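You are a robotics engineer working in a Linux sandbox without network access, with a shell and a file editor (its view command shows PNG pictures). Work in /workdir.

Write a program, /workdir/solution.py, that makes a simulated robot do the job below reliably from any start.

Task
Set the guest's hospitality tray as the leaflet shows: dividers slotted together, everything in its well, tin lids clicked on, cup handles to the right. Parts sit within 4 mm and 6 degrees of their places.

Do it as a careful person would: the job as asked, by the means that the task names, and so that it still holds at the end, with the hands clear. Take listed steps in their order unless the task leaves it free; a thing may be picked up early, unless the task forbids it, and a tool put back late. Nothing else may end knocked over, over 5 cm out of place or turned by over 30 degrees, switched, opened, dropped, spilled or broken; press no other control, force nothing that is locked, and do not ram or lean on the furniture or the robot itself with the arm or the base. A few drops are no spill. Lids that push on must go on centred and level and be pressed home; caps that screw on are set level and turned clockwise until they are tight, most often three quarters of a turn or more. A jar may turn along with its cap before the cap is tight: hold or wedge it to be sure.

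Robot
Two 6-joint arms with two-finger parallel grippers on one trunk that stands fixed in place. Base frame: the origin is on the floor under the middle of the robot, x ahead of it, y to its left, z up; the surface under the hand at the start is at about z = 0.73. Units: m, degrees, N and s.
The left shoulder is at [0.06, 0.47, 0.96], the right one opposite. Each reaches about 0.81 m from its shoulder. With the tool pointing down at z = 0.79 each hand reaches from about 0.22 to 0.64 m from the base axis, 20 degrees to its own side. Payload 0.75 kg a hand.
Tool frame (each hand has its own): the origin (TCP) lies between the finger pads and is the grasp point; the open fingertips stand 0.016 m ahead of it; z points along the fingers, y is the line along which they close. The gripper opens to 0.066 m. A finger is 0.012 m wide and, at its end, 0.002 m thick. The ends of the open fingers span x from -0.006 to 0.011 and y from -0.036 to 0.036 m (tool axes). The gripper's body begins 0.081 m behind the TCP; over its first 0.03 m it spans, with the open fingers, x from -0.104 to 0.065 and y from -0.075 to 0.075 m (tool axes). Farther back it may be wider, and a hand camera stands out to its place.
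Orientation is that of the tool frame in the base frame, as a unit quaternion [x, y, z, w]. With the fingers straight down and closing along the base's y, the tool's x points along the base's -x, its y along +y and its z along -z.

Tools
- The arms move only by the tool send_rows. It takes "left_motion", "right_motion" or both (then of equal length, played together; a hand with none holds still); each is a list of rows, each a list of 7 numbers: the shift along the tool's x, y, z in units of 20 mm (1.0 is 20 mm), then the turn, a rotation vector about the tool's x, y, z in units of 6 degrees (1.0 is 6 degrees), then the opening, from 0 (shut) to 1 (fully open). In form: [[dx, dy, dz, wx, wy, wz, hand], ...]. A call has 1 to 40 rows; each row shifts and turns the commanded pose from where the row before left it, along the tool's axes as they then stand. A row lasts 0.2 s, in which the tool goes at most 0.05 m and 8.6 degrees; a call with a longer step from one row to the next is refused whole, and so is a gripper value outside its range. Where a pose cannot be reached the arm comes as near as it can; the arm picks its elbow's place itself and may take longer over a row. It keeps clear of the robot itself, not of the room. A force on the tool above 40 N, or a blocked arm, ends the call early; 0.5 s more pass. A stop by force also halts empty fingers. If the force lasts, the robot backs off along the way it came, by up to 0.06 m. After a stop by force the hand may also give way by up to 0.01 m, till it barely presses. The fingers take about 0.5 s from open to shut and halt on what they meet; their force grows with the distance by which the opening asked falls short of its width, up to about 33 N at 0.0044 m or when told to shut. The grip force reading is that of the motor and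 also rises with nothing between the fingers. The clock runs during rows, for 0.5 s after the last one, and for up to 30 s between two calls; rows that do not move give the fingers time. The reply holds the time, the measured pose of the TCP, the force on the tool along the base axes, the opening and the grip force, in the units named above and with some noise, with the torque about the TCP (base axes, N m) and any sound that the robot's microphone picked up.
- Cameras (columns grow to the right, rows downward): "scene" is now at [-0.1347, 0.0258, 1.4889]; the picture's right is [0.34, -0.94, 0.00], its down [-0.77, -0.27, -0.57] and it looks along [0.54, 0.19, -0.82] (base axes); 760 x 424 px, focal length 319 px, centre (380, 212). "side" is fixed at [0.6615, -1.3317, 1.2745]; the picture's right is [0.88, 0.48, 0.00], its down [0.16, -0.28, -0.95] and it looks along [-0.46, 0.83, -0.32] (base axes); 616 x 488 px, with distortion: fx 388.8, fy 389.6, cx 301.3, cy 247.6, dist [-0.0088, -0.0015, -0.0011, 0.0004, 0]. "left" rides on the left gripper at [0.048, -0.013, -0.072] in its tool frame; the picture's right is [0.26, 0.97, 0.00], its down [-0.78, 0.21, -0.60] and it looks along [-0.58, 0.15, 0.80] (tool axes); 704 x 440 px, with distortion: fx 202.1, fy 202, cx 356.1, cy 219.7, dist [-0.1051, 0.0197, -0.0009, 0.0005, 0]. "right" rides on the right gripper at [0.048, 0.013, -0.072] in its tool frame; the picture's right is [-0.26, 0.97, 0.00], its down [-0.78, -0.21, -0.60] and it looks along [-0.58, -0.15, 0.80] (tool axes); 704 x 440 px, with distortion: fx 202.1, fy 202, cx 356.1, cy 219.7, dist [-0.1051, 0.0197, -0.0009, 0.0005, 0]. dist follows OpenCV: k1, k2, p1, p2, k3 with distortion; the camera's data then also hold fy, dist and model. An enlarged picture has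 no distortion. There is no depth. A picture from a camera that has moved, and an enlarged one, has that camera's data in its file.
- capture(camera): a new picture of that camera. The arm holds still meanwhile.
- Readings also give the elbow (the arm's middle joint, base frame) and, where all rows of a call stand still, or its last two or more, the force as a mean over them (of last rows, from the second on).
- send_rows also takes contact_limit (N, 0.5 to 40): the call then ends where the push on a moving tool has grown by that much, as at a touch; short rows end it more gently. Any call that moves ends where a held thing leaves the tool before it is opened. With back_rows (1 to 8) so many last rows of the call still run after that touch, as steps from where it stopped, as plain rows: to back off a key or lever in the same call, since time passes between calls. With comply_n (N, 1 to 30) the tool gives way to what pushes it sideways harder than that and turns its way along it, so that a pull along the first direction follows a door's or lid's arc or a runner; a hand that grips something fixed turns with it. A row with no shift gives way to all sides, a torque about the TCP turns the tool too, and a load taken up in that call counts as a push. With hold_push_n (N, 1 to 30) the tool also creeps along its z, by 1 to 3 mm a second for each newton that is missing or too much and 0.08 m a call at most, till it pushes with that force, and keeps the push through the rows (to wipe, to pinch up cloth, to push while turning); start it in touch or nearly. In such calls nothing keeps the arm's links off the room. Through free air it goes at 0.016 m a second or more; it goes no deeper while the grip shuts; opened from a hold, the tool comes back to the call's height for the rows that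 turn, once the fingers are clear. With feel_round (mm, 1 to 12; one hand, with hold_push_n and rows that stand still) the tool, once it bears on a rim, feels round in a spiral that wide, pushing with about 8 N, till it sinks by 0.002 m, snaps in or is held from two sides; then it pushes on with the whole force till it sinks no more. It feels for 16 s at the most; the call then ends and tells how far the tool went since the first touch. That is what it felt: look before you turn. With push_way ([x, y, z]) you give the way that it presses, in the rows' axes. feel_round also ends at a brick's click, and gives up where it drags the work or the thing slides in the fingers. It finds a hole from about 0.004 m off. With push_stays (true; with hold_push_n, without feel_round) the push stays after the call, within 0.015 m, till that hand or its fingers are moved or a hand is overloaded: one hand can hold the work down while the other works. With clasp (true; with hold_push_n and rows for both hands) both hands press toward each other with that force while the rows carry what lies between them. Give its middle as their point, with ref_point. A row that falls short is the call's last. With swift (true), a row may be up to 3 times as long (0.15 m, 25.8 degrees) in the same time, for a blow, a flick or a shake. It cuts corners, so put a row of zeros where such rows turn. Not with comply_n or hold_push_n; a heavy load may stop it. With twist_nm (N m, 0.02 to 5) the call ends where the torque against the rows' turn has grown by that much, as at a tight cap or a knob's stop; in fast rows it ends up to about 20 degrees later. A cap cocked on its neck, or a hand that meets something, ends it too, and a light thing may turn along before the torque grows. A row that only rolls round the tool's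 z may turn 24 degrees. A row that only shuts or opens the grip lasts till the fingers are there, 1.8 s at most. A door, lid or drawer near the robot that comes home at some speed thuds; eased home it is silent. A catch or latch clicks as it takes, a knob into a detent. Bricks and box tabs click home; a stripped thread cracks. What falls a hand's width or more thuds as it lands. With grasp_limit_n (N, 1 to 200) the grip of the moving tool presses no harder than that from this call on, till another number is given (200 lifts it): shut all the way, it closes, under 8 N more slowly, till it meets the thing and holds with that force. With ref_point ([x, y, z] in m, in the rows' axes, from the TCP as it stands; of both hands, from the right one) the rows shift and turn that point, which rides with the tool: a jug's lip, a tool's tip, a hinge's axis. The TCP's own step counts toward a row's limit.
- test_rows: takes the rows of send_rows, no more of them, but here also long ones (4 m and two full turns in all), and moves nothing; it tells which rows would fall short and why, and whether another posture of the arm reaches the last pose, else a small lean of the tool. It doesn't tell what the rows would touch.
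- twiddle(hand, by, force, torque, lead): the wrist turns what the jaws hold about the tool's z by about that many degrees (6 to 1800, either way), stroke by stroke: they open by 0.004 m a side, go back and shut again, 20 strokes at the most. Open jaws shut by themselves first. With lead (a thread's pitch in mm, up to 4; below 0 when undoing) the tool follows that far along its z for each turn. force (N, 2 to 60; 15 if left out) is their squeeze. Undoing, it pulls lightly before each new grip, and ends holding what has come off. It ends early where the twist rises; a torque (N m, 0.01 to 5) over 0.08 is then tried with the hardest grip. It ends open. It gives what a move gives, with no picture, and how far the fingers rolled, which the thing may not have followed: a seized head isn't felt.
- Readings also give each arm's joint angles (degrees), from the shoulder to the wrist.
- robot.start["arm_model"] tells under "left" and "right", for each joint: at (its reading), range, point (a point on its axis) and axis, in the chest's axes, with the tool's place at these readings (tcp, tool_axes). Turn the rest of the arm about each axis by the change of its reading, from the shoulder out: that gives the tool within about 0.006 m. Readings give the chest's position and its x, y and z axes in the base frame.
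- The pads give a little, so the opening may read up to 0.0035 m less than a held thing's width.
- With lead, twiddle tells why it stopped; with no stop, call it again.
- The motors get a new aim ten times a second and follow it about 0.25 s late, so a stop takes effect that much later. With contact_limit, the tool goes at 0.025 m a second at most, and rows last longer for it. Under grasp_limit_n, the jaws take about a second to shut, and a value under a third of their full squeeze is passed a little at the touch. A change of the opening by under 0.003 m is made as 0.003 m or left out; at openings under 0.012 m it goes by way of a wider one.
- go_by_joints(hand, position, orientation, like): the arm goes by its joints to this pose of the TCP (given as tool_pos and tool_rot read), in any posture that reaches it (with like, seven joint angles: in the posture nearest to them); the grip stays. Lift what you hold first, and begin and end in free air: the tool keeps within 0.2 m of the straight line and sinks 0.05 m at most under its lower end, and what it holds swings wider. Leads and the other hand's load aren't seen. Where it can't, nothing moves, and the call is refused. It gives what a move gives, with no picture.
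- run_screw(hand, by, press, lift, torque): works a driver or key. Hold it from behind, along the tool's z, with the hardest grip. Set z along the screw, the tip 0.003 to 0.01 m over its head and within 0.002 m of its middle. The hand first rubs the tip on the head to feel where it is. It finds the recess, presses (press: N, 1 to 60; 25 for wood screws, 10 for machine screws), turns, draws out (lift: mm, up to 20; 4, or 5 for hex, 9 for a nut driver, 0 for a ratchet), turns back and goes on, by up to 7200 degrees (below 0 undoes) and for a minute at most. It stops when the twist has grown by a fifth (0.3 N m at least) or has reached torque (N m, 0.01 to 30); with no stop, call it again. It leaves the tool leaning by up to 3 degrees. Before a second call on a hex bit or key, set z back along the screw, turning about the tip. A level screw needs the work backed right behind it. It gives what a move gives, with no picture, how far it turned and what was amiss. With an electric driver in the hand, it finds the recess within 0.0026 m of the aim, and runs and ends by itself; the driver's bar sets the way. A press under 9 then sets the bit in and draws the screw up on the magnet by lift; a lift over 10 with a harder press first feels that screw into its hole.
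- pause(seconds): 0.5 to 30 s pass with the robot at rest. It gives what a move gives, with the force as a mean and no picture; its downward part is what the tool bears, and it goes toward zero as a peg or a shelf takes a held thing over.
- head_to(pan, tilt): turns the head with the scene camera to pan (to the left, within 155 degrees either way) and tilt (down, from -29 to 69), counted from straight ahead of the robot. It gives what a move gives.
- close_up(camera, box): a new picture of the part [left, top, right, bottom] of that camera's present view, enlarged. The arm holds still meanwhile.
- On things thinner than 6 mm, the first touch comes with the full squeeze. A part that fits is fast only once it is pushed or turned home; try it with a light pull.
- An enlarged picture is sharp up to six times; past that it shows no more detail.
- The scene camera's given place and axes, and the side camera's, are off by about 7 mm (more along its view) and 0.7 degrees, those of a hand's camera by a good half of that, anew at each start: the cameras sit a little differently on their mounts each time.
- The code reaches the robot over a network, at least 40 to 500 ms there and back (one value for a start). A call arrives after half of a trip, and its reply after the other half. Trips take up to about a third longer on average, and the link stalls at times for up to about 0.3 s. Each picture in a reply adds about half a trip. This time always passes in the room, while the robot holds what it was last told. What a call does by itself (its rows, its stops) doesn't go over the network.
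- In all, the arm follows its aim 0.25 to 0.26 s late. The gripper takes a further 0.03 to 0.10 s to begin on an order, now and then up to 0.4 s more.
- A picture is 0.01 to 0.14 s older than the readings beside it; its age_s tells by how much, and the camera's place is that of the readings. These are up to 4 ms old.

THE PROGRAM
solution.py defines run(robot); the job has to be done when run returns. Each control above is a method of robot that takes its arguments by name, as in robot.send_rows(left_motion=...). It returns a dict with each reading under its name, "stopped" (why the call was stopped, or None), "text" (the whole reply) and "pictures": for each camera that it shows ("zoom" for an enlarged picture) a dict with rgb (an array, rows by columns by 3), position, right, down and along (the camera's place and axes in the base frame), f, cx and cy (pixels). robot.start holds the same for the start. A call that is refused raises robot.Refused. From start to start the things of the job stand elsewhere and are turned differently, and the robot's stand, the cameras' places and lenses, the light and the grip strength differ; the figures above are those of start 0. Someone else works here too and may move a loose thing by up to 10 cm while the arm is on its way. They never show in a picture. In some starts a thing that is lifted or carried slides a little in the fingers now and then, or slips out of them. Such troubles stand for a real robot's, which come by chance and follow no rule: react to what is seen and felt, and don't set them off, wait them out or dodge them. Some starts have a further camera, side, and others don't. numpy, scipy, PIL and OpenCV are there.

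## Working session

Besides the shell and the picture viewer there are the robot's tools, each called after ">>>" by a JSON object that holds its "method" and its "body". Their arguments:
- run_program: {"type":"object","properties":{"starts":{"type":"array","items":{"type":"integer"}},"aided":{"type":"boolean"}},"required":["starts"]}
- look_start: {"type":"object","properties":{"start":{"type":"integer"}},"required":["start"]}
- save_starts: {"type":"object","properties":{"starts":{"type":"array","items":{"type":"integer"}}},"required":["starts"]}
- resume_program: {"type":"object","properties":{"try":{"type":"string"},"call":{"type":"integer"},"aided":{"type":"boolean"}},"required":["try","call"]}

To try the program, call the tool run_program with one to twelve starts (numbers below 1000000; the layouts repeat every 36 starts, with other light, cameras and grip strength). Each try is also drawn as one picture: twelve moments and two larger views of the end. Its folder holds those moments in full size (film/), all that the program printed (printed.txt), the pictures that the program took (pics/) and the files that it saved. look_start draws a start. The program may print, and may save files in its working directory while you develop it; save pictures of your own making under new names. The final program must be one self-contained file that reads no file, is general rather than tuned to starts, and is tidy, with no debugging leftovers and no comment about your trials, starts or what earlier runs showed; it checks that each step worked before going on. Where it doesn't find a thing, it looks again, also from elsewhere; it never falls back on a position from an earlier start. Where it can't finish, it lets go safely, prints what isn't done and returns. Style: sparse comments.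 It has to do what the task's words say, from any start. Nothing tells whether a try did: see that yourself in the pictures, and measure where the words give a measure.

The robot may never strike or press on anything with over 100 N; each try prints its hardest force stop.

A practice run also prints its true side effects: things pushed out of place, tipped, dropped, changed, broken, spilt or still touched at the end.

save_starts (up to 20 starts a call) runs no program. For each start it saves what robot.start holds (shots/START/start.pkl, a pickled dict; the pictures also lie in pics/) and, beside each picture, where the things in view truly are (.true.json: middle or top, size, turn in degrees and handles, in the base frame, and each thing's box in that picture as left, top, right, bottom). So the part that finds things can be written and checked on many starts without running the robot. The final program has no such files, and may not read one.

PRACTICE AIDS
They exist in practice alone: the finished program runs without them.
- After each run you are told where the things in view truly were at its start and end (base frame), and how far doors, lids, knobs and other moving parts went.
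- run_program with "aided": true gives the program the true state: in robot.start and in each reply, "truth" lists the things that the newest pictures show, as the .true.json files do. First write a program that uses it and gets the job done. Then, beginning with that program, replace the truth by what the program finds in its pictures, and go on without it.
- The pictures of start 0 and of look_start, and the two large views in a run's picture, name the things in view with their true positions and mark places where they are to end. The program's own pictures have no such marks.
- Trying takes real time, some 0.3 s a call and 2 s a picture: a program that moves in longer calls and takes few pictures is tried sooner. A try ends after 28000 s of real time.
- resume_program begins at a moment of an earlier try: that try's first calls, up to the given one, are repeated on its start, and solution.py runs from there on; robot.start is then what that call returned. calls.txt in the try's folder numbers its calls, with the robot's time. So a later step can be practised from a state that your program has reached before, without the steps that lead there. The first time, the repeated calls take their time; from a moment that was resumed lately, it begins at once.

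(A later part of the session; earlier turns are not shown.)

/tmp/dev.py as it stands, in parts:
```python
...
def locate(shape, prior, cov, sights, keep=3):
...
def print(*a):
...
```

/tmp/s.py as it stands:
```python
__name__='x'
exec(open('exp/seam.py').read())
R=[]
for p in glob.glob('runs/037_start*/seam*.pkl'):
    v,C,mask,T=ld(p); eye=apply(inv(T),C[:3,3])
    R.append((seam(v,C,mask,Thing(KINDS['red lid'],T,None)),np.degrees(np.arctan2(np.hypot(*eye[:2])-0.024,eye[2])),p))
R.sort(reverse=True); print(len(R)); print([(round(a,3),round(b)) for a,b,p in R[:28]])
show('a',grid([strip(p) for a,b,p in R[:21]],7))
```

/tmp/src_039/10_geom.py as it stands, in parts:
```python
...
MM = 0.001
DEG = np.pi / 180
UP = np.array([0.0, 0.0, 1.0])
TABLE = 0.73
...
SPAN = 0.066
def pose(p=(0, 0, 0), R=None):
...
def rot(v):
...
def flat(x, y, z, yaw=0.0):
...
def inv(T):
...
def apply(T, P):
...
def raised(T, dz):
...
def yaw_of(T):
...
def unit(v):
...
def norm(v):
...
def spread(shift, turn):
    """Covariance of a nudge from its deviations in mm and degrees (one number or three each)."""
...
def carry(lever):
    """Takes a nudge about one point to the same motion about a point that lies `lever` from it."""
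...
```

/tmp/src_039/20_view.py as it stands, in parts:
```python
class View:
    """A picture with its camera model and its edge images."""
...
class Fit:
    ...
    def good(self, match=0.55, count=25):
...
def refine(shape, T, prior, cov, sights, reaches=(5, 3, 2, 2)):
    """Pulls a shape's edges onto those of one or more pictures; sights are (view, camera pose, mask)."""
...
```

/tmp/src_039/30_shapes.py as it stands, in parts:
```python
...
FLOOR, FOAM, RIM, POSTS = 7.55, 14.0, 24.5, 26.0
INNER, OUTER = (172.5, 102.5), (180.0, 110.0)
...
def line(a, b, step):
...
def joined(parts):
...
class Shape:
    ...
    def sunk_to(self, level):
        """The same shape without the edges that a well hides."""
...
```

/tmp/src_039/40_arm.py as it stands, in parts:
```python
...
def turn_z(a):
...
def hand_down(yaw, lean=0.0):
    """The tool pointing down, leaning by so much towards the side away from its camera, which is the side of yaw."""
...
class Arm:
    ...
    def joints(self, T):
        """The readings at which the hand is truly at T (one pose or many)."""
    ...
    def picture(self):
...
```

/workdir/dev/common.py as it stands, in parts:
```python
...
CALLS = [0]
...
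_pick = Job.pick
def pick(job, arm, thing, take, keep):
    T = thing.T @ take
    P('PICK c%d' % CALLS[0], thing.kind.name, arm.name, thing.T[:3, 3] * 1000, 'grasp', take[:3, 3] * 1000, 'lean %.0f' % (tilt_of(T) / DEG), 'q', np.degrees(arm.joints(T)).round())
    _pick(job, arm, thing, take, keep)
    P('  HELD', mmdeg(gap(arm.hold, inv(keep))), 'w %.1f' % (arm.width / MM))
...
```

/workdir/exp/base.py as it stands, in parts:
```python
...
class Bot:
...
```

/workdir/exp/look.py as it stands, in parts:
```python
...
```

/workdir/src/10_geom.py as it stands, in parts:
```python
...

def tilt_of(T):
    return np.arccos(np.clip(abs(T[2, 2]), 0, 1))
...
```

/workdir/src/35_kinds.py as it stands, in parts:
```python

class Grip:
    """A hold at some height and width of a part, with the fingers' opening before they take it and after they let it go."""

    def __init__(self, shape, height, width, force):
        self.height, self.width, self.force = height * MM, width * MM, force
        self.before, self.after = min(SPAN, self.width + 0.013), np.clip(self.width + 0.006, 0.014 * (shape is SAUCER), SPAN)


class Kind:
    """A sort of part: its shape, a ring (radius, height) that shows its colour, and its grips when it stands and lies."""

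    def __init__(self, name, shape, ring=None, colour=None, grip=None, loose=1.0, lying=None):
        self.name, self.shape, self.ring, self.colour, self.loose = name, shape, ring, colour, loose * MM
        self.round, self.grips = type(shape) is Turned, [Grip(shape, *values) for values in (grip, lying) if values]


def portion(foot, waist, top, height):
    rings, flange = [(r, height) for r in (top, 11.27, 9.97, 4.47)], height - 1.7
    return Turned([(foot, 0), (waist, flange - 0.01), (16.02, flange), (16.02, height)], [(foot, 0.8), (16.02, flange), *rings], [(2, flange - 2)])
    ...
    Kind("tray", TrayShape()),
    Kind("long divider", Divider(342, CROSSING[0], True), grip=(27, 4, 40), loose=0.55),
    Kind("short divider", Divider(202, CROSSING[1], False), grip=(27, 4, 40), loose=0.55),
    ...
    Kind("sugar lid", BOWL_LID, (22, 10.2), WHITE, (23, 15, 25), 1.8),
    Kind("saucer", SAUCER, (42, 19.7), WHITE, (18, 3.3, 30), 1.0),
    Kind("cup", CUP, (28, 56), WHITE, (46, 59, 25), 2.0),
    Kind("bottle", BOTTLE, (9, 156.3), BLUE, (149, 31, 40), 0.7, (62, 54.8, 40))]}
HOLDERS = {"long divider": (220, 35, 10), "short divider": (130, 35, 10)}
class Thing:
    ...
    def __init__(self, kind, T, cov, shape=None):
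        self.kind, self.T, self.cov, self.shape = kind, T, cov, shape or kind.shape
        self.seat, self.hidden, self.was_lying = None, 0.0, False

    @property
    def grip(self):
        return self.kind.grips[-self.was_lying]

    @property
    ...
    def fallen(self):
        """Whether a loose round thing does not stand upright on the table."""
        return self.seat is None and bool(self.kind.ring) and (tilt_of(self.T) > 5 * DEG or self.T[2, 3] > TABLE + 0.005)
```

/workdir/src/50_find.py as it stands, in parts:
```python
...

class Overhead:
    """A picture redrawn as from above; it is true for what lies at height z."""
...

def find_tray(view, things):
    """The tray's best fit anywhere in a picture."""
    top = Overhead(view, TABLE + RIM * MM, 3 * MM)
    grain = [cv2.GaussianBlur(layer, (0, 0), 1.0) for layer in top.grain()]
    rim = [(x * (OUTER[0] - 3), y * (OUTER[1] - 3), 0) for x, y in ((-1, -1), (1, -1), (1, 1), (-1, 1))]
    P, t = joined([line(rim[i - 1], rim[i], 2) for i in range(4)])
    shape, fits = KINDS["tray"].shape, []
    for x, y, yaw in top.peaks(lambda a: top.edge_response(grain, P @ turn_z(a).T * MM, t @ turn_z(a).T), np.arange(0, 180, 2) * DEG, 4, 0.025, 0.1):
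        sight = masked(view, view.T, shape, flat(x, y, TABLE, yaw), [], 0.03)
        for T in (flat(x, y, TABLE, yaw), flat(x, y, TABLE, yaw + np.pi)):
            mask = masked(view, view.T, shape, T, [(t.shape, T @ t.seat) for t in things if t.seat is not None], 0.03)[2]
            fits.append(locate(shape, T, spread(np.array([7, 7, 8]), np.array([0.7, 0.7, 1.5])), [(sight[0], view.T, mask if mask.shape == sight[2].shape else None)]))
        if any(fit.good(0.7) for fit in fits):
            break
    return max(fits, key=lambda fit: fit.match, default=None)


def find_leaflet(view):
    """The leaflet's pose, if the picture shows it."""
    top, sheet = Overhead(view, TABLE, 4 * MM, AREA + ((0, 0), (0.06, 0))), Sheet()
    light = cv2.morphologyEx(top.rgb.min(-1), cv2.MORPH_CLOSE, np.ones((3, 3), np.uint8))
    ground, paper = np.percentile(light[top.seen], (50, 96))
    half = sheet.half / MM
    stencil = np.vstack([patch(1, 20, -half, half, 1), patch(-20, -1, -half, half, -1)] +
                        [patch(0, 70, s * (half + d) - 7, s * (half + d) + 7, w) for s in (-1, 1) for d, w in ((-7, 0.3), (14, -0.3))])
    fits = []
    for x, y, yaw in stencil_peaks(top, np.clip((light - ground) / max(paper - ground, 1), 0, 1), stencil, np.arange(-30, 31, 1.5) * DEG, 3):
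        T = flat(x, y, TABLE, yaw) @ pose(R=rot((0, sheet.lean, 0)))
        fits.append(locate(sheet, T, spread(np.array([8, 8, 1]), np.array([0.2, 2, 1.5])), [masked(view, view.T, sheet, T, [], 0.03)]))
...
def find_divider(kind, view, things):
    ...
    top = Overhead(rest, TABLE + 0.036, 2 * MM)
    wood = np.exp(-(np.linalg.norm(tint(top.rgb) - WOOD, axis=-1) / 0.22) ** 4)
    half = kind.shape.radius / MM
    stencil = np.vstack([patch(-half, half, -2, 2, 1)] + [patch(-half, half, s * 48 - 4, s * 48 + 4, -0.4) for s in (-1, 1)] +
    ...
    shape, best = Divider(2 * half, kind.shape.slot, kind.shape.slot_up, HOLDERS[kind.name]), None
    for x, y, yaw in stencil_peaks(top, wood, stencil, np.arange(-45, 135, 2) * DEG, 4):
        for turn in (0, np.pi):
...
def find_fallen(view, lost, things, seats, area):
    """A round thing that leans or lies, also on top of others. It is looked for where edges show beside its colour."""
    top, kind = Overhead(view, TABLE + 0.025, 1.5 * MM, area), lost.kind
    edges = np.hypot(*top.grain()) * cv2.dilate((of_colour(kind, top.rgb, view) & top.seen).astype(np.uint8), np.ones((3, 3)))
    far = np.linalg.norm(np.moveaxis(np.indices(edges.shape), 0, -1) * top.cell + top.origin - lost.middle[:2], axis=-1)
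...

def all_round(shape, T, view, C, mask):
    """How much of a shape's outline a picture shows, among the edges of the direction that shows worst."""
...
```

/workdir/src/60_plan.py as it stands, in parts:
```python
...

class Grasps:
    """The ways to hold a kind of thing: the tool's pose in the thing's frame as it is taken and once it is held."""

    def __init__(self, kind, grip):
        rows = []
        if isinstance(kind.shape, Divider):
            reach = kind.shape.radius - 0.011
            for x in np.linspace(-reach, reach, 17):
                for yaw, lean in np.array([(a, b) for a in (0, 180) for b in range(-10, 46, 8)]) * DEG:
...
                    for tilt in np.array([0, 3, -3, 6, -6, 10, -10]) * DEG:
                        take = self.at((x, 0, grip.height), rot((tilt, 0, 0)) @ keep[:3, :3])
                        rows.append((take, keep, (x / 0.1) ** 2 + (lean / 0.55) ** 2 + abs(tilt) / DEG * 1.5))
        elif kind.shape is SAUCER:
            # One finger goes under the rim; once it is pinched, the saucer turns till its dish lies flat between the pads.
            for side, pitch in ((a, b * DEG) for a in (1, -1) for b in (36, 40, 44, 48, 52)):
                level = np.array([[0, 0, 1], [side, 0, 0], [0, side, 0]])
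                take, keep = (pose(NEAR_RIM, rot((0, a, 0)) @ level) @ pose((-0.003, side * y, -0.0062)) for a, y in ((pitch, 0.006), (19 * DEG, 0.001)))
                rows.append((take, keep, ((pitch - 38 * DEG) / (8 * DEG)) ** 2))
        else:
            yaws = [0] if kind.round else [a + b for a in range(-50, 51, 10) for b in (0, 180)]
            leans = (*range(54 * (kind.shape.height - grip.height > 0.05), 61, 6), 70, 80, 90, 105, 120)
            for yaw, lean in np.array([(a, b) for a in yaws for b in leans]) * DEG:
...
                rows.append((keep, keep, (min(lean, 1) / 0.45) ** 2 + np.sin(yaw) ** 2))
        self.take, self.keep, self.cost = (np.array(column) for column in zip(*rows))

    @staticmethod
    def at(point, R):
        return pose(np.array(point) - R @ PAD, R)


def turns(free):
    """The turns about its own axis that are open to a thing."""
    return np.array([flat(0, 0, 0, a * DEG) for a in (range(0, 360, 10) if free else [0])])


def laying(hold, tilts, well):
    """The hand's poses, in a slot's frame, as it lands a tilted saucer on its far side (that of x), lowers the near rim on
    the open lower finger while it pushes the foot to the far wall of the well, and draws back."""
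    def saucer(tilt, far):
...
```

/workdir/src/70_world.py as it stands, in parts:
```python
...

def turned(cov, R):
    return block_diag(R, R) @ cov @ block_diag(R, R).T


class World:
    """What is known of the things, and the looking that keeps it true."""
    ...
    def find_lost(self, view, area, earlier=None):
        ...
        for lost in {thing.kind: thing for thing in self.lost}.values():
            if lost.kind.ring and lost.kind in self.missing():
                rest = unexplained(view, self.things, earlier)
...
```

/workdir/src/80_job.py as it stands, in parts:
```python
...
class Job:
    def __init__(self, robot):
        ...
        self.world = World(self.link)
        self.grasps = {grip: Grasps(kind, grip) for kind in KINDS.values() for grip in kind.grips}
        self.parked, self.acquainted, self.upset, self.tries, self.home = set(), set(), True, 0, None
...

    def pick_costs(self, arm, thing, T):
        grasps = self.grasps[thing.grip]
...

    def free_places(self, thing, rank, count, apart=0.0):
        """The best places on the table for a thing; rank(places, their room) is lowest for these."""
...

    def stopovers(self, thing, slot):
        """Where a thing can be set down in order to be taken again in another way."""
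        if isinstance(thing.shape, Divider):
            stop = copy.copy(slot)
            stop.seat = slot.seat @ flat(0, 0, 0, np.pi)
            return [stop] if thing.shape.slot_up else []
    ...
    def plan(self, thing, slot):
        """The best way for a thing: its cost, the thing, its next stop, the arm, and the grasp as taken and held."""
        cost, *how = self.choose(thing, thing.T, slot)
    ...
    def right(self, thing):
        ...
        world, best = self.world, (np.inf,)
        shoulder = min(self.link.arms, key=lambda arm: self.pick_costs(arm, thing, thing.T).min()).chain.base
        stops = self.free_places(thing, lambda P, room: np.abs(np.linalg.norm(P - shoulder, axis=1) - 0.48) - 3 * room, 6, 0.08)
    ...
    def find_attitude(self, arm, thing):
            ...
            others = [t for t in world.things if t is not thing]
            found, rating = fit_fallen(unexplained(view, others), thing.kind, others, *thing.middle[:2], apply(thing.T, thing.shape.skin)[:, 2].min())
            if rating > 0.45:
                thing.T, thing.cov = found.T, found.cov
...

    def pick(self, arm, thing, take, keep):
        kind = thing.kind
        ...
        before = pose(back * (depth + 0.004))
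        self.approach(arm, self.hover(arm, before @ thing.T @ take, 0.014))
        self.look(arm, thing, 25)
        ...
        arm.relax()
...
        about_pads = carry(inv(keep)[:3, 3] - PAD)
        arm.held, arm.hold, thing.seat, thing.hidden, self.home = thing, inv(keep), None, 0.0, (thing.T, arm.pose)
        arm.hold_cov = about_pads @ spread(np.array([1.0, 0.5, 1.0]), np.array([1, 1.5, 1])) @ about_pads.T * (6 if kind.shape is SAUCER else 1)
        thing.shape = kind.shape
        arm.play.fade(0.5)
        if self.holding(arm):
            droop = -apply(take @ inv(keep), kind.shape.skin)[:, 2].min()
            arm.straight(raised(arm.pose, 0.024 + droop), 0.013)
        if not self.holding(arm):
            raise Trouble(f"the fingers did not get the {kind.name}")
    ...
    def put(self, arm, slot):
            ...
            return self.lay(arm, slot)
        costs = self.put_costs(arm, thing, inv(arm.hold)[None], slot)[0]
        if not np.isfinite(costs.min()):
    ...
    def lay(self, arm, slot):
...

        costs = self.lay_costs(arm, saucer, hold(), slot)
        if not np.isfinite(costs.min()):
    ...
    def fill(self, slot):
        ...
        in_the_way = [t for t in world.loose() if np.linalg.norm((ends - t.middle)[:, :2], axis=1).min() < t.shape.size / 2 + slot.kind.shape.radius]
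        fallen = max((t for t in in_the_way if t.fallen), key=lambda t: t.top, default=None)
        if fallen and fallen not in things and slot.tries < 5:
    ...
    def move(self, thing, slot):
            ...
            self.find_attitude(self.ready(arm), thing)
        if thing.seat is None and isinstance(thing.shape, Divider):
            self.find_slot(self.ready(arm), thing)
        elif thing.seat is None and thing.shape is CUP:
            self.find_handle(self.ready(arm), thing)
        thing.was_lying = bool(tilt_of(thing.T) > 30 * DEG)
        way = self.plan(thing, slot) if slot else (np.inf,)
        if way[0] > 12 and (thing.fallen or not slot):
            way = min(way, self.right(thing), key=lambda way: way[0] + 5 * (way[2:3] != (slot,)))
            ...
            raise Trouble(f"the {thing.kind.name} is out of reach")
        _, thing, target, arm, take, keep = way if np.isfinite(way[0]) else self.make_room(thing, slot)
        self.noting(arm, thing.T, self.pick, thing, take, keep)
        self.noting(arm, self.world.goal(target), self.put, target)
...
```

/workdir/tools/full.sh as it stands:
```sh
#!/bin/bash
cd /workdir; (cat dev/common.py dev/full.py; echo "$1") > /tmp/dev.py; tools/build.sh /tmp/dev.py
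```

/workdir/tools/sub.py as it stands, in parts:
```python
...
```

```bash
cd /workdir; python - <<'E'
exec(open('/workdir/exp/look.py').read())
import re
ims=[]
for run in ('040_start68','040_start39'):
    ns=sorted(int(re.search(r'world(\d+)',p).group(1)) for p in glob.glob(f'runs/{run}/world[0-9]*.pkl'))
    for n in ['']+ns:
        d=pickle.load(open(f'runs/{run}/world{n}.pkl','rb')); T=d['things'][0][1]; print(run,n,(T[:2,3]*1000).round(1),round(yaw_of(T)/DEG,2))
    n=ns[1]
    v,w=case(run,n)
    part=v.part(apply(inv(v.T)@w.tray.T,w.tray.shape.skin),40)
    _,C,m=masked(part,v.T,w.tray.shape,w.tray.T,in_front(w.things,w.tray,v.T[:3,3]),0.03)
    ims.append(overlay(_,[(w.tray.shape,w.tray.T,v.T,m)],k=1.6))
show('a',grid(ims,1))
E
```

```text
040_start68  [462.2   8. ] -89.28
040_start68 1147 [461.9   7.9] -89.28
040_start68 1276 [454.9   7.8] -89.28
040_start68 1353 [454.9   7.8] -89.28
040_start68 1429 [454.9   7.8] -89.28
040_start68 1501 [454.9   7.8] -89.28
040_start68 1575 [454.9   7.8] -89.28
040_start68 1647 [454.9   7.8] -89.28
040_start68 1719 [454.9   7.8] -89.28
040_start68 1737 [454.9   7.8] -89.28
040_start68 1756 [454.9   7.8] -89.28
040_start68 1763 [454.9   7.8] -89.28
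040_start39  [477.4  63.2] -87.97
040_start39 922 [477.3  63.2] -87.99
040_start39 1328 [470.1  62.9] -88.02
040_start39 1392 [470.1  62.9] -88.02
040_start39 1410 [470.1  62.9] -88.02
040_start39 1417 [477.4  63.2] -88.01
040_start39 1424 [470.1  62.9] -88.02
040_start39 1431 [477.4  63.2] -88.01
040_start39 1438 [477.3  63.2] -88.01
040_start39 1504 [470.1  62.9] -88.02
040_start39 1564 [470.1  62.9] -88.01
040_start39 1624 [477.4  63.2] -88.01
```

View /workdir/view/a.png

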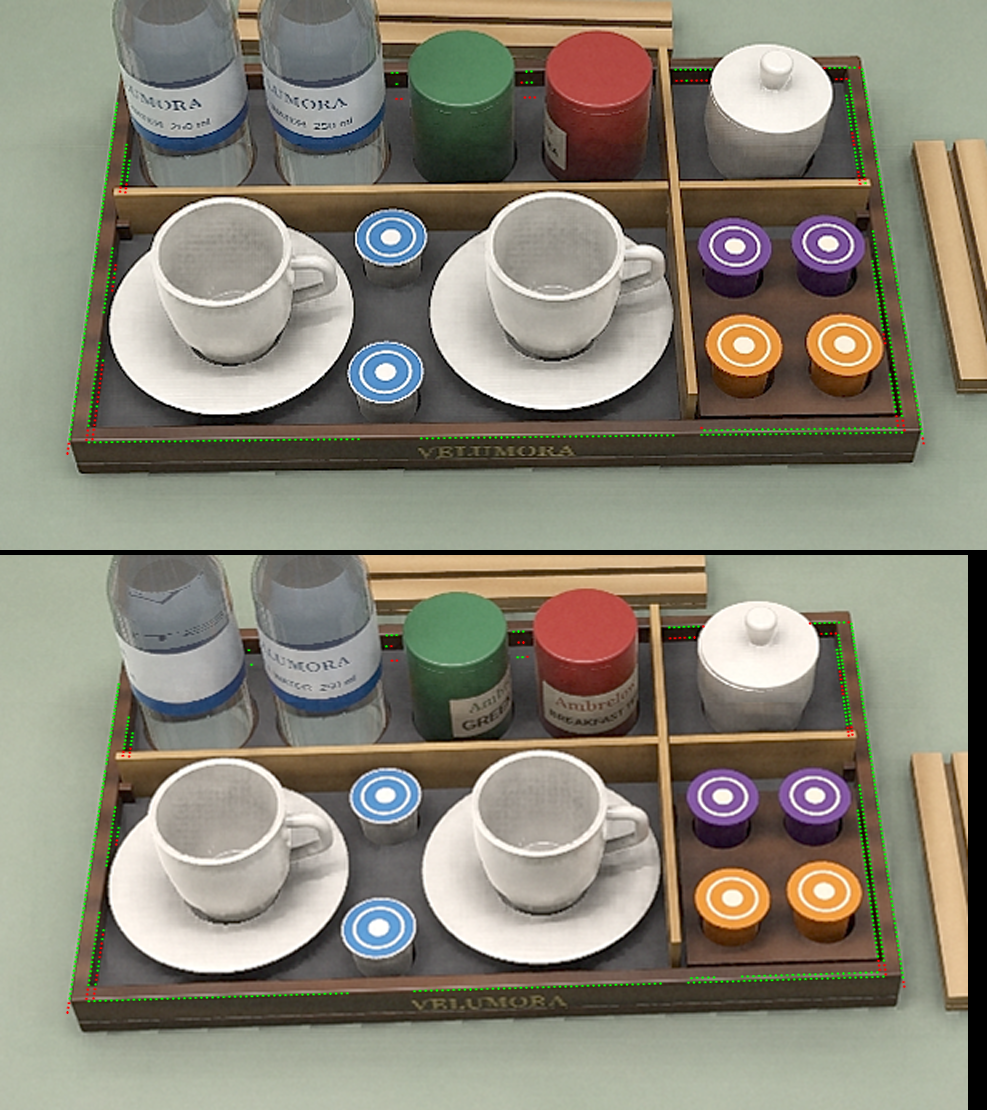

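```bash
cd /workdir; python - <<'E'
exec(open('tools/sub.py').read())
cut(F,'def find_tray(','def find_leaflet','''def find_tray(view, things):
    """The tray's best fit anywhere in a picture. What it holds tells the rim's inner edge from its outer one."""
    top = Overhead(view, TABLE + RIM * MM, 3 * MM)
    grain = [cv2.GaussianBlur(layer, (0, 0), 1.0) for layer in top.grain()]
    rim = [(x * (OUTER[0] - 3), y * (OUTER[1] - 3), 0) for x, y in ((-1, -1), (1, -1), (1, 1), (-1, 1))]
    P, t = joined([line(rim[i - 1], rim[i], 2) for i in range(4)])
    shape, seated, fits = KINDS["tray"].shape, [thing for thing in things if thing.seat is not None], []
    cov = spread(np.array([7, 7, 8]), np.array([0.7, 0.7, 1.5]))

    def sight(T):
        return [masked(view, view.T, shape, T, [(thing.shape, T @ thing.seat) for thing in seated], 0.03)]

    def with_load(fit):
        load = [(thing.shape.sunk_to(thing.hidden), fit.T @ thing.seat) for thing in seated]
        return fit.match + np.mean([refine(part, T, T, spread(0.7, 0.3), [masked(view, view.T, part, T, [])], (2,)).match for part, T in load] or 0)

    for x, y, yaw in top.peaks(lambda a: top.edge_response(grain, P @ turn_z(a).T * MM, t @ turn_z(a).T), np.arange(0, 180, 2) * DEG, 4, 0.025, 0.1):
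        fits += [locate(shape, T, cov, sight(T)) for T in (flat(x, y, TABLE, yaw), flat(x, y, TABLE, yaw + np.pi))]
        if any(fit.good(0.7) for fit in fits):
            break
    if fits and seated:
        best = max(fits, key=with_load).T
        near = [flat(*best[:2, 3], TABLE, yaw_of(best)) @ flat(x, y, 0) for x in (0, -0.007, 0.007) for y in (0, -0.007, 0.007)]
        fits = [refine(shape, T, T, spread(np.array([2, 2, 0.5]), np.array([0.1, 0.1, 0.5])), sight(T)) for T in near]
    return max(fits, key=with_load, default=None)


''')
E
python - <<'E'
exec(open('/workdir/exp/look.py').read())
for run,n in (('040_start68',1276),('040_start39',1328),('040_start39',1417),('040_start43',1004),('040_start37',1246),('040_start59',80)):
    v,w=case(run,n); t0=time.time(); f=find_tray(v,w.things); print(run,n,(f.T[:3,3]*1000).round(1),round(yaw_of(f.T)/DEG,2),'%.2f %d'%(f.match,f.count),'was',(w.tray.T[:2,3]*1000).round(1),'%.1f s'%(time.time()-t0))
E
for r in 040_start37 040_start39 040_start43 040_start59 040_start68 039_start20; do echo == $r; grep -B4 "held thing left the tool; the commanded pose is now the m" runs/$r/out.txt | grep -v "fit[0-9]\|TROUBLE" | cut -c1-120 | head -4; done; grep -A3 "^66 " runs/040_start59/calls.txt
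```

```text
040_start68 1276 [462.2   7.9 730.2] -89.27 0.94 562 was [454.9   7.8] 2.6 s
040_start39 1328 [477.6  63.2 730. ] -88.02 0.96 553 was [470.1  62.9] 1.8 s
040_start39 1417 [477.6  63.2 730. ] -88.02 0.96 557 was [477.4  63.2] 1.9 s
040_start43 1004 [453.5 -29.5 730.1] -92.94 0.90 1193 was [453.4 -29.5] 1.5 s
040_start37 1246 [413.1  14.7 729.9] -90.66 0.95 919 was [413.1  14.7] 1.8 s
040_start59 80 [475.2 -16.  729.9] -93.31 0.86 2215 was [475.2 -16. ] 0.9 s
== 040_start37
    straight c1230 err [-0.35  0.87 -0.56  0.19  0.01  0.16] F [-0.9 -0.2 -6. ] w 55.4
  HELD [-0.44  0.15  0.42 -0.   -0.69  0.04] w 55.4
PUT c1231 cup [-116.    -44.75   15.25] tilt 0
   !! 1232 send_rows stopped in row 5 (left hand): the held thing left the tool; the commanded pose is now the measured 
== 040_start39
    straight c906 err [-0.22  0.59 -0.47  0.26 -0.12 -0.  ] F [14.3  4.3 -5.7] w 13.9
  HELD [ 0.39 -0.03  1.83  0.24 -0.21 -0.2 ] w 13.9
PUT c907 sugar lid [128.    59.25  46.95] tilt 0
   !! 908 send_rows stopped in row 5 (left hand): the held thing left the tool; the commanded pose is now the measured o
== 040_start43
    straight c988 err [ 0.15 -0.74 -0.87 -0.26  0.01  0.07] F [-1.4 -2.  -5.1] w 54.7
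  HELD [-0.56  0.19  0.32 -0.36 -0.44 -0.  ] w 54.7
PUT c989 sugar bowl [128.    59.25   7.55] tilt 0
   !! 990 send_rows stopped in row 7 (right hand): the held thing left the tool; the commanded pose is now the measured 
== 040_start59
    straight c64 err [-0.82 -0.57 -1.85 -0.22 -0.01  0.14] F [12.   4.6 -5.4] w 2.9
  HELD [ 3.21 -0.3   2.8   0.18  0.79  0.1 ] w 2.9
PUT c65 long divider [ 0.   14.3   7.55] tilt 0
   !! 66 send_rows stopped in row 16 (right hand): the held thing left the tool; the commanded pose is now the measured 
== 040_start68
  HELD [ 0.08  5.32 -1.64 -1.9  -0.59  0.48] w 30.8
PUT c1132 bottle [-76.    59.25   7.55] tilt 0
   !! 1133 send_rows stopped in row 1 (left hand): the held thing left the tool; the commanded pose is now the measured 
== 039_start20
    straight c992 err [-1.29  0.1  -1.54  0.    0.47 -0.03] F [ 0.2 -0.5 -5.6] w 54.2
  HELD [-0.07 -0.31 -0.99  0.44 -0.39 -0.14] w 54.2
PUT c993 sugar bowl [ 24.   -44.75   7.55] tilt 0
   !! 994 send_rows stopped in row 5 (left hand): the held thing left the tool; the commanded pose is now the measured o
66 83.8 s send_rows
67 85.1 s send_rows
68 86.1 s go_by_joints
69 87.1 s go_by_joints
```

```bash
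cd /workdir; python - <<'E'
exec(open('/workdir/exp/look.py').read())
ims=[crop('040_start59',80,(0.55,-0.02),300,1.4,things=False)]
show('a',ims[0][150:700])
E
```

```text
(no output)
```

View /workdir/view/a.png

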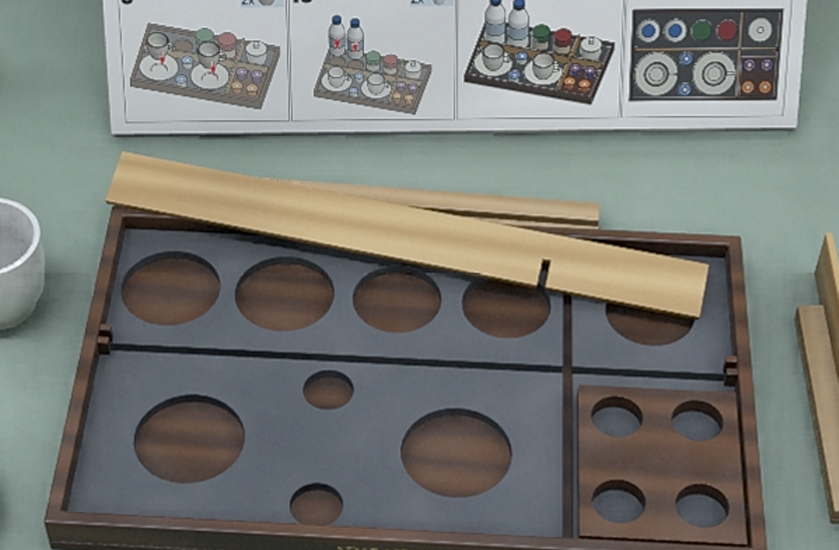

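```bash
cd /workdir; python - <<'E'
exec(open('tools/sub.py').read())
cut(K,'class Grip:','def portion','''class Grip:
    """A hold at some height and width of a part. One that scoops has a finger go under an edge, which the pinch then turns."""

    def __init__(self, height, width, force, scoops=0):
        self.height, self.width, self.force, self.scoops = height * MM, width * MM, force, scoops
        self.before, self.after = min(SPAN, (scoops or width + 13) * MM), min(SPAN, (14 if scoops else width + 6) * MM)


class Kind:
    """A sort of part: its shape, a ring (radius, height) that shows its colour, and its grips when it stands and when it lies."""

    def __init__(self, name, shape, ring=None, colour=None, grip=None, loose=1.0, lying=()):
        self.name, self.shape, self.ring, self.colour, self.loose = name, shape, ring, colour, loose * MM
        self.round, self.standing = type(shape) is Turned, [Grip(*grip)] if grip else []
        self.lying = [Grip(*values) for values in lying] or self.standing


''')
sub(K,'0.7, (62, 54.8, 40))','0.7, [(62, 54.8, 40)])')
sub(K,'(18, 3.3, 30)','(18, 3.3, 30, 16.3)')
sub(K,'grip=(27, 4, 40), loose=0.55)','None, WOOD, (27, 4, 40), 0.55, [(30, 4, 40, 22), (17, 34, 20)])',0)
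sub(K,'''        self.seat, self.hidden, self.was_lying = None, 0.0, False

    @property
    def grip(self):
        return self.kind.grips[-self.was_lying]
''','''        self.seat, self.hidden, self.grip = None, 0.0, None
''')
cut(K,'        """Whether a loose round thing',None,'''        """Whether a loose thing does not stand upright on the table or in its holder."""
        return self.seat is None and (tilt_of(self.T) > 5 * DEG or self.T[2, 3] > TABLE + 0.005 if self.kind.ring else tilt_of(self.T) > 12 * DEG)
''')
cut(PL,'class Grasps:','def turns(','''class Grasps:
    """The ways to get a grip on a kind of thing: the tool's pose in the thing's frame as it is taken and once it is held."""

    def __init__(self, kind, grip):
        ways = self.rim if kind.shape is SAUCER else self.sides if kind.ring else self.faces if grip.width < 0.01 else self.edges
        self.take, self.keep, self.cost = (np.array(column) for column in zip(*ways(kind, grip)))

    @staticmethod
    def at(point, R):
        return pose(np.array(point) - R @ PAD, R)

    def faces(self, kind, grip):
        reach, edge = kind.shape.radius - 0.011, UP * kind.shape.height
        for x in np.linspace(-reach, reach, 17):
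            for yaw, lean in np.array([(a, b) for a in (0, 180) for b in range(-10, 46, 8)]) * DEG:
                keep = self.at((x, 0, grip.height), hand_down(yaw, lean))
                cost = (x / 0.1) ** 2 + (lean / 0.55) ** 2
                if grip.scoops:
                    for side, tilt in ((a, b * DEG) for a in (1, -1) for b in (15, 27, 38, 44, 50)):
                        yield pose(edge, rot((-side * tilt, 0, 0))) @ pose((0, side * 0.008, -edge[2])) @ keep, keep, cost + 3 * tilt ** 2
                else:
                    for tilt in np.array([0, 3, -3, 6, -6, 10, -10]) * DEG:
                        yield self.at((x, 0, grip.height), rot((tilt, 0, 0)) @ keep[:3, :3]), keep, cost + abs(tilt) / DEG * 1.5

    def edges(self, kind, grip):
        for x in [x * MM for x in range(-75, 76, 15) if abs(x - kind.shape.slot) > 11]:
            for side, yaw, lean in ((a, b * DEG, c * DEG) for a in (1, -1) for b in (0, 180) for c in (0, 12, 24)):
                R = rot((-side * np.pi / 2, 0, 0)) @ hand_down(yaw, lean)
                keep = self.at((x, side * (0.005 * np.sin(lean) - 0.002), grip.height) - R[:, 2] * 0.0087, R)
                yield keep, keep, (x / 0.06) ** 2 + (lean / 0.3) ** 2

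    def rim(self, kind, grip):
        for side, pitch in ((a, b * DEG) for a in (1, -1) for b in (36, 40, 44, 48, 52)):
            level = np.array([[0, 0, 1], [side, 0, 0], [0, side, 0]])
            take, keep = (pose(NEAR_RIM, rot((0, a, 0)) @ level) @ pose((-0.003, side * y, -0.0062)) for a, y in ((pitch, 0.006), (19 * DEG, 0.001)))
            yield take, keep, ((pitch - 38 * DEG) / (8 * DEG)) ** 2

    def sides(self, kind, grip):
        yaws = [0] if kind.round else [a + b for a in range(-50, 51, 10) for b in (0, 180)]
        leans = (*range(54 * (kind.shape.height - grip.height > 0.05), 61, 6), 70, 80, 90, 105, 120)
        for yaw, lean in np.array([(a, b) for a in yaws for b in leans]) * DEG:
            keep = self.at((0, 0, grip.height), hand_down(yaw, lean))
            yield keep, keep, (min(lean, 1) / 0.45) ** 2 + np.sin(yaw) ** 2


''')
sub(J,'for grip in kind.grips}','for grip in kind.standing + kind.lying}')
cut(J,'    def pick_costs(','    def free_places','''    def pick_costs(self, arm, thing, grip, T):
        grasps = self.grasps[grip]
        poses = T @ turns(thing.kind.round)[None] @ grasps.take[:, None]
        return grasps.cost[:, None] + rate(arm, poses, self.world.obstacles(thing), grip.before, 0.03)

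    def lay_costs(self, arm, saucer, grip, hold, slot):
        poses = np.array([laying(hold, tilts, slot.hides)[[0, -4, -1]] for tilts in TILTS])
        poses = self.world.goal(slot) @ slot.turns[:, None, None] @ poses
        return rate(arm, poses, self.world.obstacles(saucer), grip.after, 0.03).max(-1) + (((TILTS - 9 * DEG) / (18 * DEG, 6 * DEG)) ** 2).sum(1)

    def put_costs(self, arm, thing, grip, keeps, slot):
        if thing.shape is SAUCER:
            kinds, index = np.unique(keeps, axis=0, return_inverse=True)
            return np.array([self.lay_costs(arm, thing, grip, inv(keep), slot).ravel() for keep in kinds])[index.ravel()]
        poses = self.world.goal(slot) @ slot.turns[None] @ keeps[:, None]
        cost = rate(arm, poses, self.world.obstacles(thing), grip.after, slot.depth + 0.012)
        if slot.kind.shape is LID:
            cost += 10 * np.exp((arm.joints(poses)[..., 1] - arm.chain.high[1] + 5 * DEG).clip(max=0.2) / (1.5 * DEG))
        return cost

    def choose(self, thing, T, slot):
        """The best way to take a thing at T to a slot: cost, arm, grip, and the grasp as taken and held."""
        grips, best = thing.kind.lying if tilt_of(T) > 20 * DEG else thing.kind.standing, (np.inf,)
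        for arm, grip in ((arm, grip) for arm in self.link.arms for grip in grips):
            grasps, picks = self.grasps[grip], self.pick_costs(arm, thing, grip, T)
            rows = np.flatnonzero(np.isfinite(picks).any(1))
            if len(rows):
                costs = picks[rows].min(1) + self.put_costs(arm, thing, grip, grasps.keep[rows], slot).min(1)
                failed = sum(a is arm and any(norm((B - C)[:2, 3]) < 0.02 for C in (T, self.world.goal(slot))) for a, B in self.failures)
                costs += failed * self.chance.uniform(8, 14, len(rows))
                row = rows[costs.argmin()]
                turn = turns(thing.kind.round)[picks[row].argmin()]
                if costs.min() < best[0]:
                    best = costs.min(), arm, grip, turn @ grasps.take[row], turn @ grasps.keep[row]
        return best

''')
sub(J,'''        if isinstance(thing.shape, Divider):
            stop = copy.copy(slot)
''','''        if isinstance(thing.shape, Divider) and tilt_of(thing.T) > 20 * DEG:
            return self.on_the_rim(thing)
        if isinstance(thing.shape, Divider):
            stop = copy.copy(slot)
''')
sub(J,'''    def stopovers(self''','''    def on_the_rim(self, divider):
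        """Where a divider can lie on the tray's rim, with room for a finger under its upper edge."""
        world, stops = self.world, []
        for x, y, yaw in ((x, y, a * DEG) for x in (-120, -60, 0, 60) for y in (-106.3, 106.3) for a in (0, 180)):
            stop = Slot(divider.kind.name, x, y, RIM + 2, 2, yaw)
            stop.seat, stop.hides = stop.seat @ pose(R=rot((np.copysign(np.pi / 2, divider.T[2, 1]), 0, 0))) @ pose(-UP * 0.017), 0.0
            if world.obstacles(divider, world.tray).distance(apply(world.goal(stop), divider.shape.skin)).min() > 0.008:
                stops.append(stop)
        return stops

    def stopovers(self''')
sub(J,'its next stop, the arm, and the grasp as taken and held."""','its next stop, and how it is to be taken."""')
sub(J,'self.pick_costs(arm, thing, thing.T).min()','self.pick_costs(arm, thing, thing.kind.lying[0], thing.T).min()')
cut(J,'    def pick(self, arm','        self.approach(arm, self.hover(arm, before','''    def pick(self, arm, thing, grip, take, keep):
        kind, thing.grip = thing.kind, grip
        self.ready(arm)
        arm.opening = grip.before / SPAN
        tips = apply(thing.T @ take, [(x * MM, y * grip.before / 2, 0.0167) for x in (-2, 8) for y in (-1, 1)])
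        across = (thing.T @ keep)[:3, 1]
        back = -(thing.T @ take)[:3, 2] if grip.scoops else unit(UP - across * across[2])
        depth = 0.011 if grip.scoops else (apply(thing.T, kind.shape.skin) @ back).max() - (tips @ back).min()
        before = pose(back * (depth + 0.004))
''')
sub(J,'arm.grip(0, thing.grip.force)','arm.grip(0, grip.force)')
sub(J,'(6 if kind.shape is SAUCER else 1)','(6 if grip.scoops else 1)')
sub(J,'''        if self.holding(arm):
            droop = -apply(take @ inv(keep), kind.shape.skin)[:, 2].min()
            arm.straight(raised(arm.pose, 0.024 + droop), 0.013)
''','''        if self.holding(arm) or grip.scoops:
            low, turned_low = (apply(thing.T @ T, kind.shape.skin)[:, 2].min() for T in (np.eye(4), take @ inv(keep)))
            arm.straight(raised(arm.pose, 0.024 + low - turned_low), 0.013)
''')
sub(J,'self.put_costs(arm, thing, inv(arm.hold)[None], slot)','self.put_costs(arm, thing, thing.grip, inv(arm.hold)[None], slot)')
sub(J,'self.lay_costs(arm, saucer, hold(), slot)','self.lay_costs(arm, saucer, saucer.grip, hold(), slot)')
sub(J,'''        thing.was_lying = bool(tilt_of(thing.T) > 30 * DEG)
''','')
sub(J,'''        if thing.seat is None and isinstance(thing.shape, Divider):
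            self.find_slot(self.ready(arm), thing)
        elif thing.seat is None and thing.shape is CUP:''','''        elif thing.seat is None and isinstance(thing.shape, Divider):
            self.find_slot(self.ready(arm), thing)
        if thing.seat is None and thing.shape is CUP:''')
sub(J,'if way[0] > 12 and (thing.fallen or not slot):','if way[0] > 12 and thing.kind.ring and (thing.fallen or not slot):')
sub(J,'''        _, thing, target, arm, take, keep = way if np.isfinite(way[0]) else self.make_room(thing, slot)
        self.noting(arm, thing.T, self.pick, thing, take, keep)''','''        _, thing, target, arm, *how = way if np.isfinite(way[0]) else self.make_room(thing, slot)
        self.noting(arm, thing.T, self.pick, thing, *how)''')
sub(J,'(t for t in in_the_way if t.fallen)','(t for t in in_the_way if t.fallen and t.kind.ring)')
sub(J,'''            found, rating = fit_fallen(unexplained(view, others), thing.kind, others, *thing.middle[:2], apply(thing.T, thing.shape.skin)[:, 2].min())
''','''            fit = fit_fallen if thing.kind.ring else fit_board
            found, rating = fit(unexplained(view, others), thing.kind, others, *thing.middle[:2], apply(thing.T, thing.shape.skin)[:, 2].min())
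''')
# perception
sub(F,'''    """A round thing that leans or lies, also on top of others. It is looked for where edges show beside its colour."""
    top, kind = Overhead(view, TABLE + 0.025, 1.5 * MM, area), lost.kind
''','''    """A thing that leans or lies, also on top of others. It is looked for where edges show beside its colour."""
    if not lost.kind.ring:
        return fit_board(view, lost.kind, things, *lost.middle[:2], TABLE + 0.012)[0]
    top, kind = Overhead(view, TABLE + 0.025, 1.5 * MM, area), lost.kind
''')
sub(F,'def all_round(','''def fit_board(view, kind, things, x, y, z):
    """A divider in any attitude near (x, y), and how well it shows. Its slot tells which way round it lies."""
    shape, eye, best = kind.shape, view.T[:3, 3], (None, 0.42)
    top, half = Overhead(view, z + 0.006, 2 * MM, np.array([x, y]) + np.array([[-0.36], [0.36]])), shape.radius / MM
    stencil = np.vstack([patch(-half, half, -12, 12, 1)] + [patch(s * (half + 14) - 10, s * (half + 14) + 10, -10, 10, -0.2) for s in (-1, 1)])
    for *at, yaw in stencil_peaks(top, woody(top.rgb), stencil, np.arange(0, 180, 2) * DEG, 3):
        for turn, roll in ((a, b * DEG) for a in (0, np.pi) for b in (90, -90, 55, -55, 125, -125, 20, -20)):
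            trial = Thing(kind, resting(shape, rot((0, 0, yaw + turn)) @ rot((roll, 0, 0)), *at, z), None)
            sight = masked(view, view.T, shape, trial.T, in_front(things, trial, eye), 0.02)
            along, about_middle = np.r_[unit(trial.middle - eye), 0, 0, 0], carry(trial.T[:3, 3] - trial.middle)
            cov = turned(spread(np.array([5, 3, 2]), np.array([10, 1.5, 0.5])), rot((0, 0, yaw))) + np.outer(along, along) * 0.012 ** 2
            trial.cov = about_middle @ cov @ about_middle.T
            fit = locate(shape, trial.T, trial.cov, [sight])
            notch = refine(shape.notch(), fit.T, fit.T, spread(0.7, 0.05), [sight], (2, 2))
            trial.T, rating = fit.T, min(fit.match, notch.count / (notch.shown + 6)) + 0.1 * fit.match
            if rating > best[1] and fit.shown > 150 and apply(fit.T, shape.skin)[:, 2].min() > TABLE - 0.015:
                best = trial, rating
    return best if best[0] else (None, 0.0)


def all_round(''')
sub(F,'''    wood = np.exp(-(np.linalg.norm(tint(top.rgb) - WOOD, axis=-1) / 0.22) ** 4)
''','')
sub(F,'stencil_peaks(top, wood, stencil','stencil_peaks(top, woody(top.rgb), stencil')
sub(F,'class Overhead:','''def woody(rgb):
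    return np.exp(-(np.linalg.norm(tint(rgb) - WOOD, axis=-1) / 0.22) ** 4)


class Overhead:''')
sub(W,'''def turned(cov, R):
    return block_diag(R, R) @ cov @ block_diag(R, R).T


''','')
sub(W,'if lost.kind.ring and lost.kind in self.missing():','if lost.kind in self.missing():')
sub(G,'def tilt_of(T):','''def turned(cov, R):
    return block_diag(R, R) @ cov @ block_diag(R, R).T


def tilt_of(T):''')
s=open('dev/common.py').read()
s=s.replace("def pick(job, arm, thing, take, keep):","def pick(job, arm, thing, grip, take, keep):").replace("_pick(job, arm, thing, take, keep)","_pick(job, arm, thing, grip, take, keep)").replace("'grasp', take","'w%.0f grasp' % (grip.before / MM), take")
s+='''_fb = fit_board
def fit_board(view, kind, things, x, y, z):
    r = _fb(view, kind, things, x, y, z)
    if r[1] > 0.4: P('  FALLEN c%d' % CALLS[0], kind.name, '%.2f' % r[1], r[0].middle * 1000, 'tilt %.0f' % np.degrees(np.arccos(r[0].T[2, 2])))
    return r
'''
open('dev/common.py','w').write(s)
E
cat > exp/board.py <<'E'
exec(open('/workdir/exp/look.py').read())
run,n,name=sys.argv[1],int(sys.argv[2]),sys.argv[3]+' divider'
v,w=case(run,n); kind=KINDS[name]; w.things=[t for t in w.things if t.kind is not kind]
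b=View(pickle.load(open(f'runs/{run}/pano.pkl','rb')))
t0=time.time(); t,r=fit_board(unexplained(v,w.things,b),kind,w.things,0.5,-0.05,TABLE+0.012)
print(r,t and (t.T.round(3),apply(t.T,t.shape.skin)[[0,1,2,3,-4,-3,-2,-1],2]),time.time()-t0)
show('a',draw(v,t.shape,t.T,'',300)[250:650])
job=Job(FakeRobot(int(run.split('start')[1]))); job.world=w; w.link=job.link; w.things.append(t); w.take_stock()
slot=[s for s in w.slots if s.kind is kind][0]
t0=time.time(); print('direct',job.choose(t,t.T,slot)[:1])
for stop in job.stopovers(t,slot): print((stop.seat[:2,3]*1000).round(),stop.seat[1,2].round(),'%.1f %.1f'%(job.choose(t,t.T,stop)[0],job.choose(t,w.goal(stop),slot)[0]))
print(time.time()-t0)
E
python exp/board.py 040_start59 80 long
```

```text
0.798663697104677 (array([[-0.235, -0.235, -0.943,  0.587],
       [-0.972,  0.04 ,  0.232, -0.014],
       [-0.017,  0.971, -0.238,  0.763],
       [ 0.   ,  0.   ,  0.   ,  1.   ]]), array([0.7641, 0.756 , 0.768 , 0.7599, 0.7582, 0.7501, 0.7621, 0.754 ])) 4.463719129562378
direct (np.float64(7.873137720299084),)
[  0. -89.] -1.0 2.5 5.0
[  -0. -123.] 1.0 inf inf
[  0. 123.] -1.0 inf 5.3
[-0. 89.] 1.0 inf inf
1.040299415588379
```

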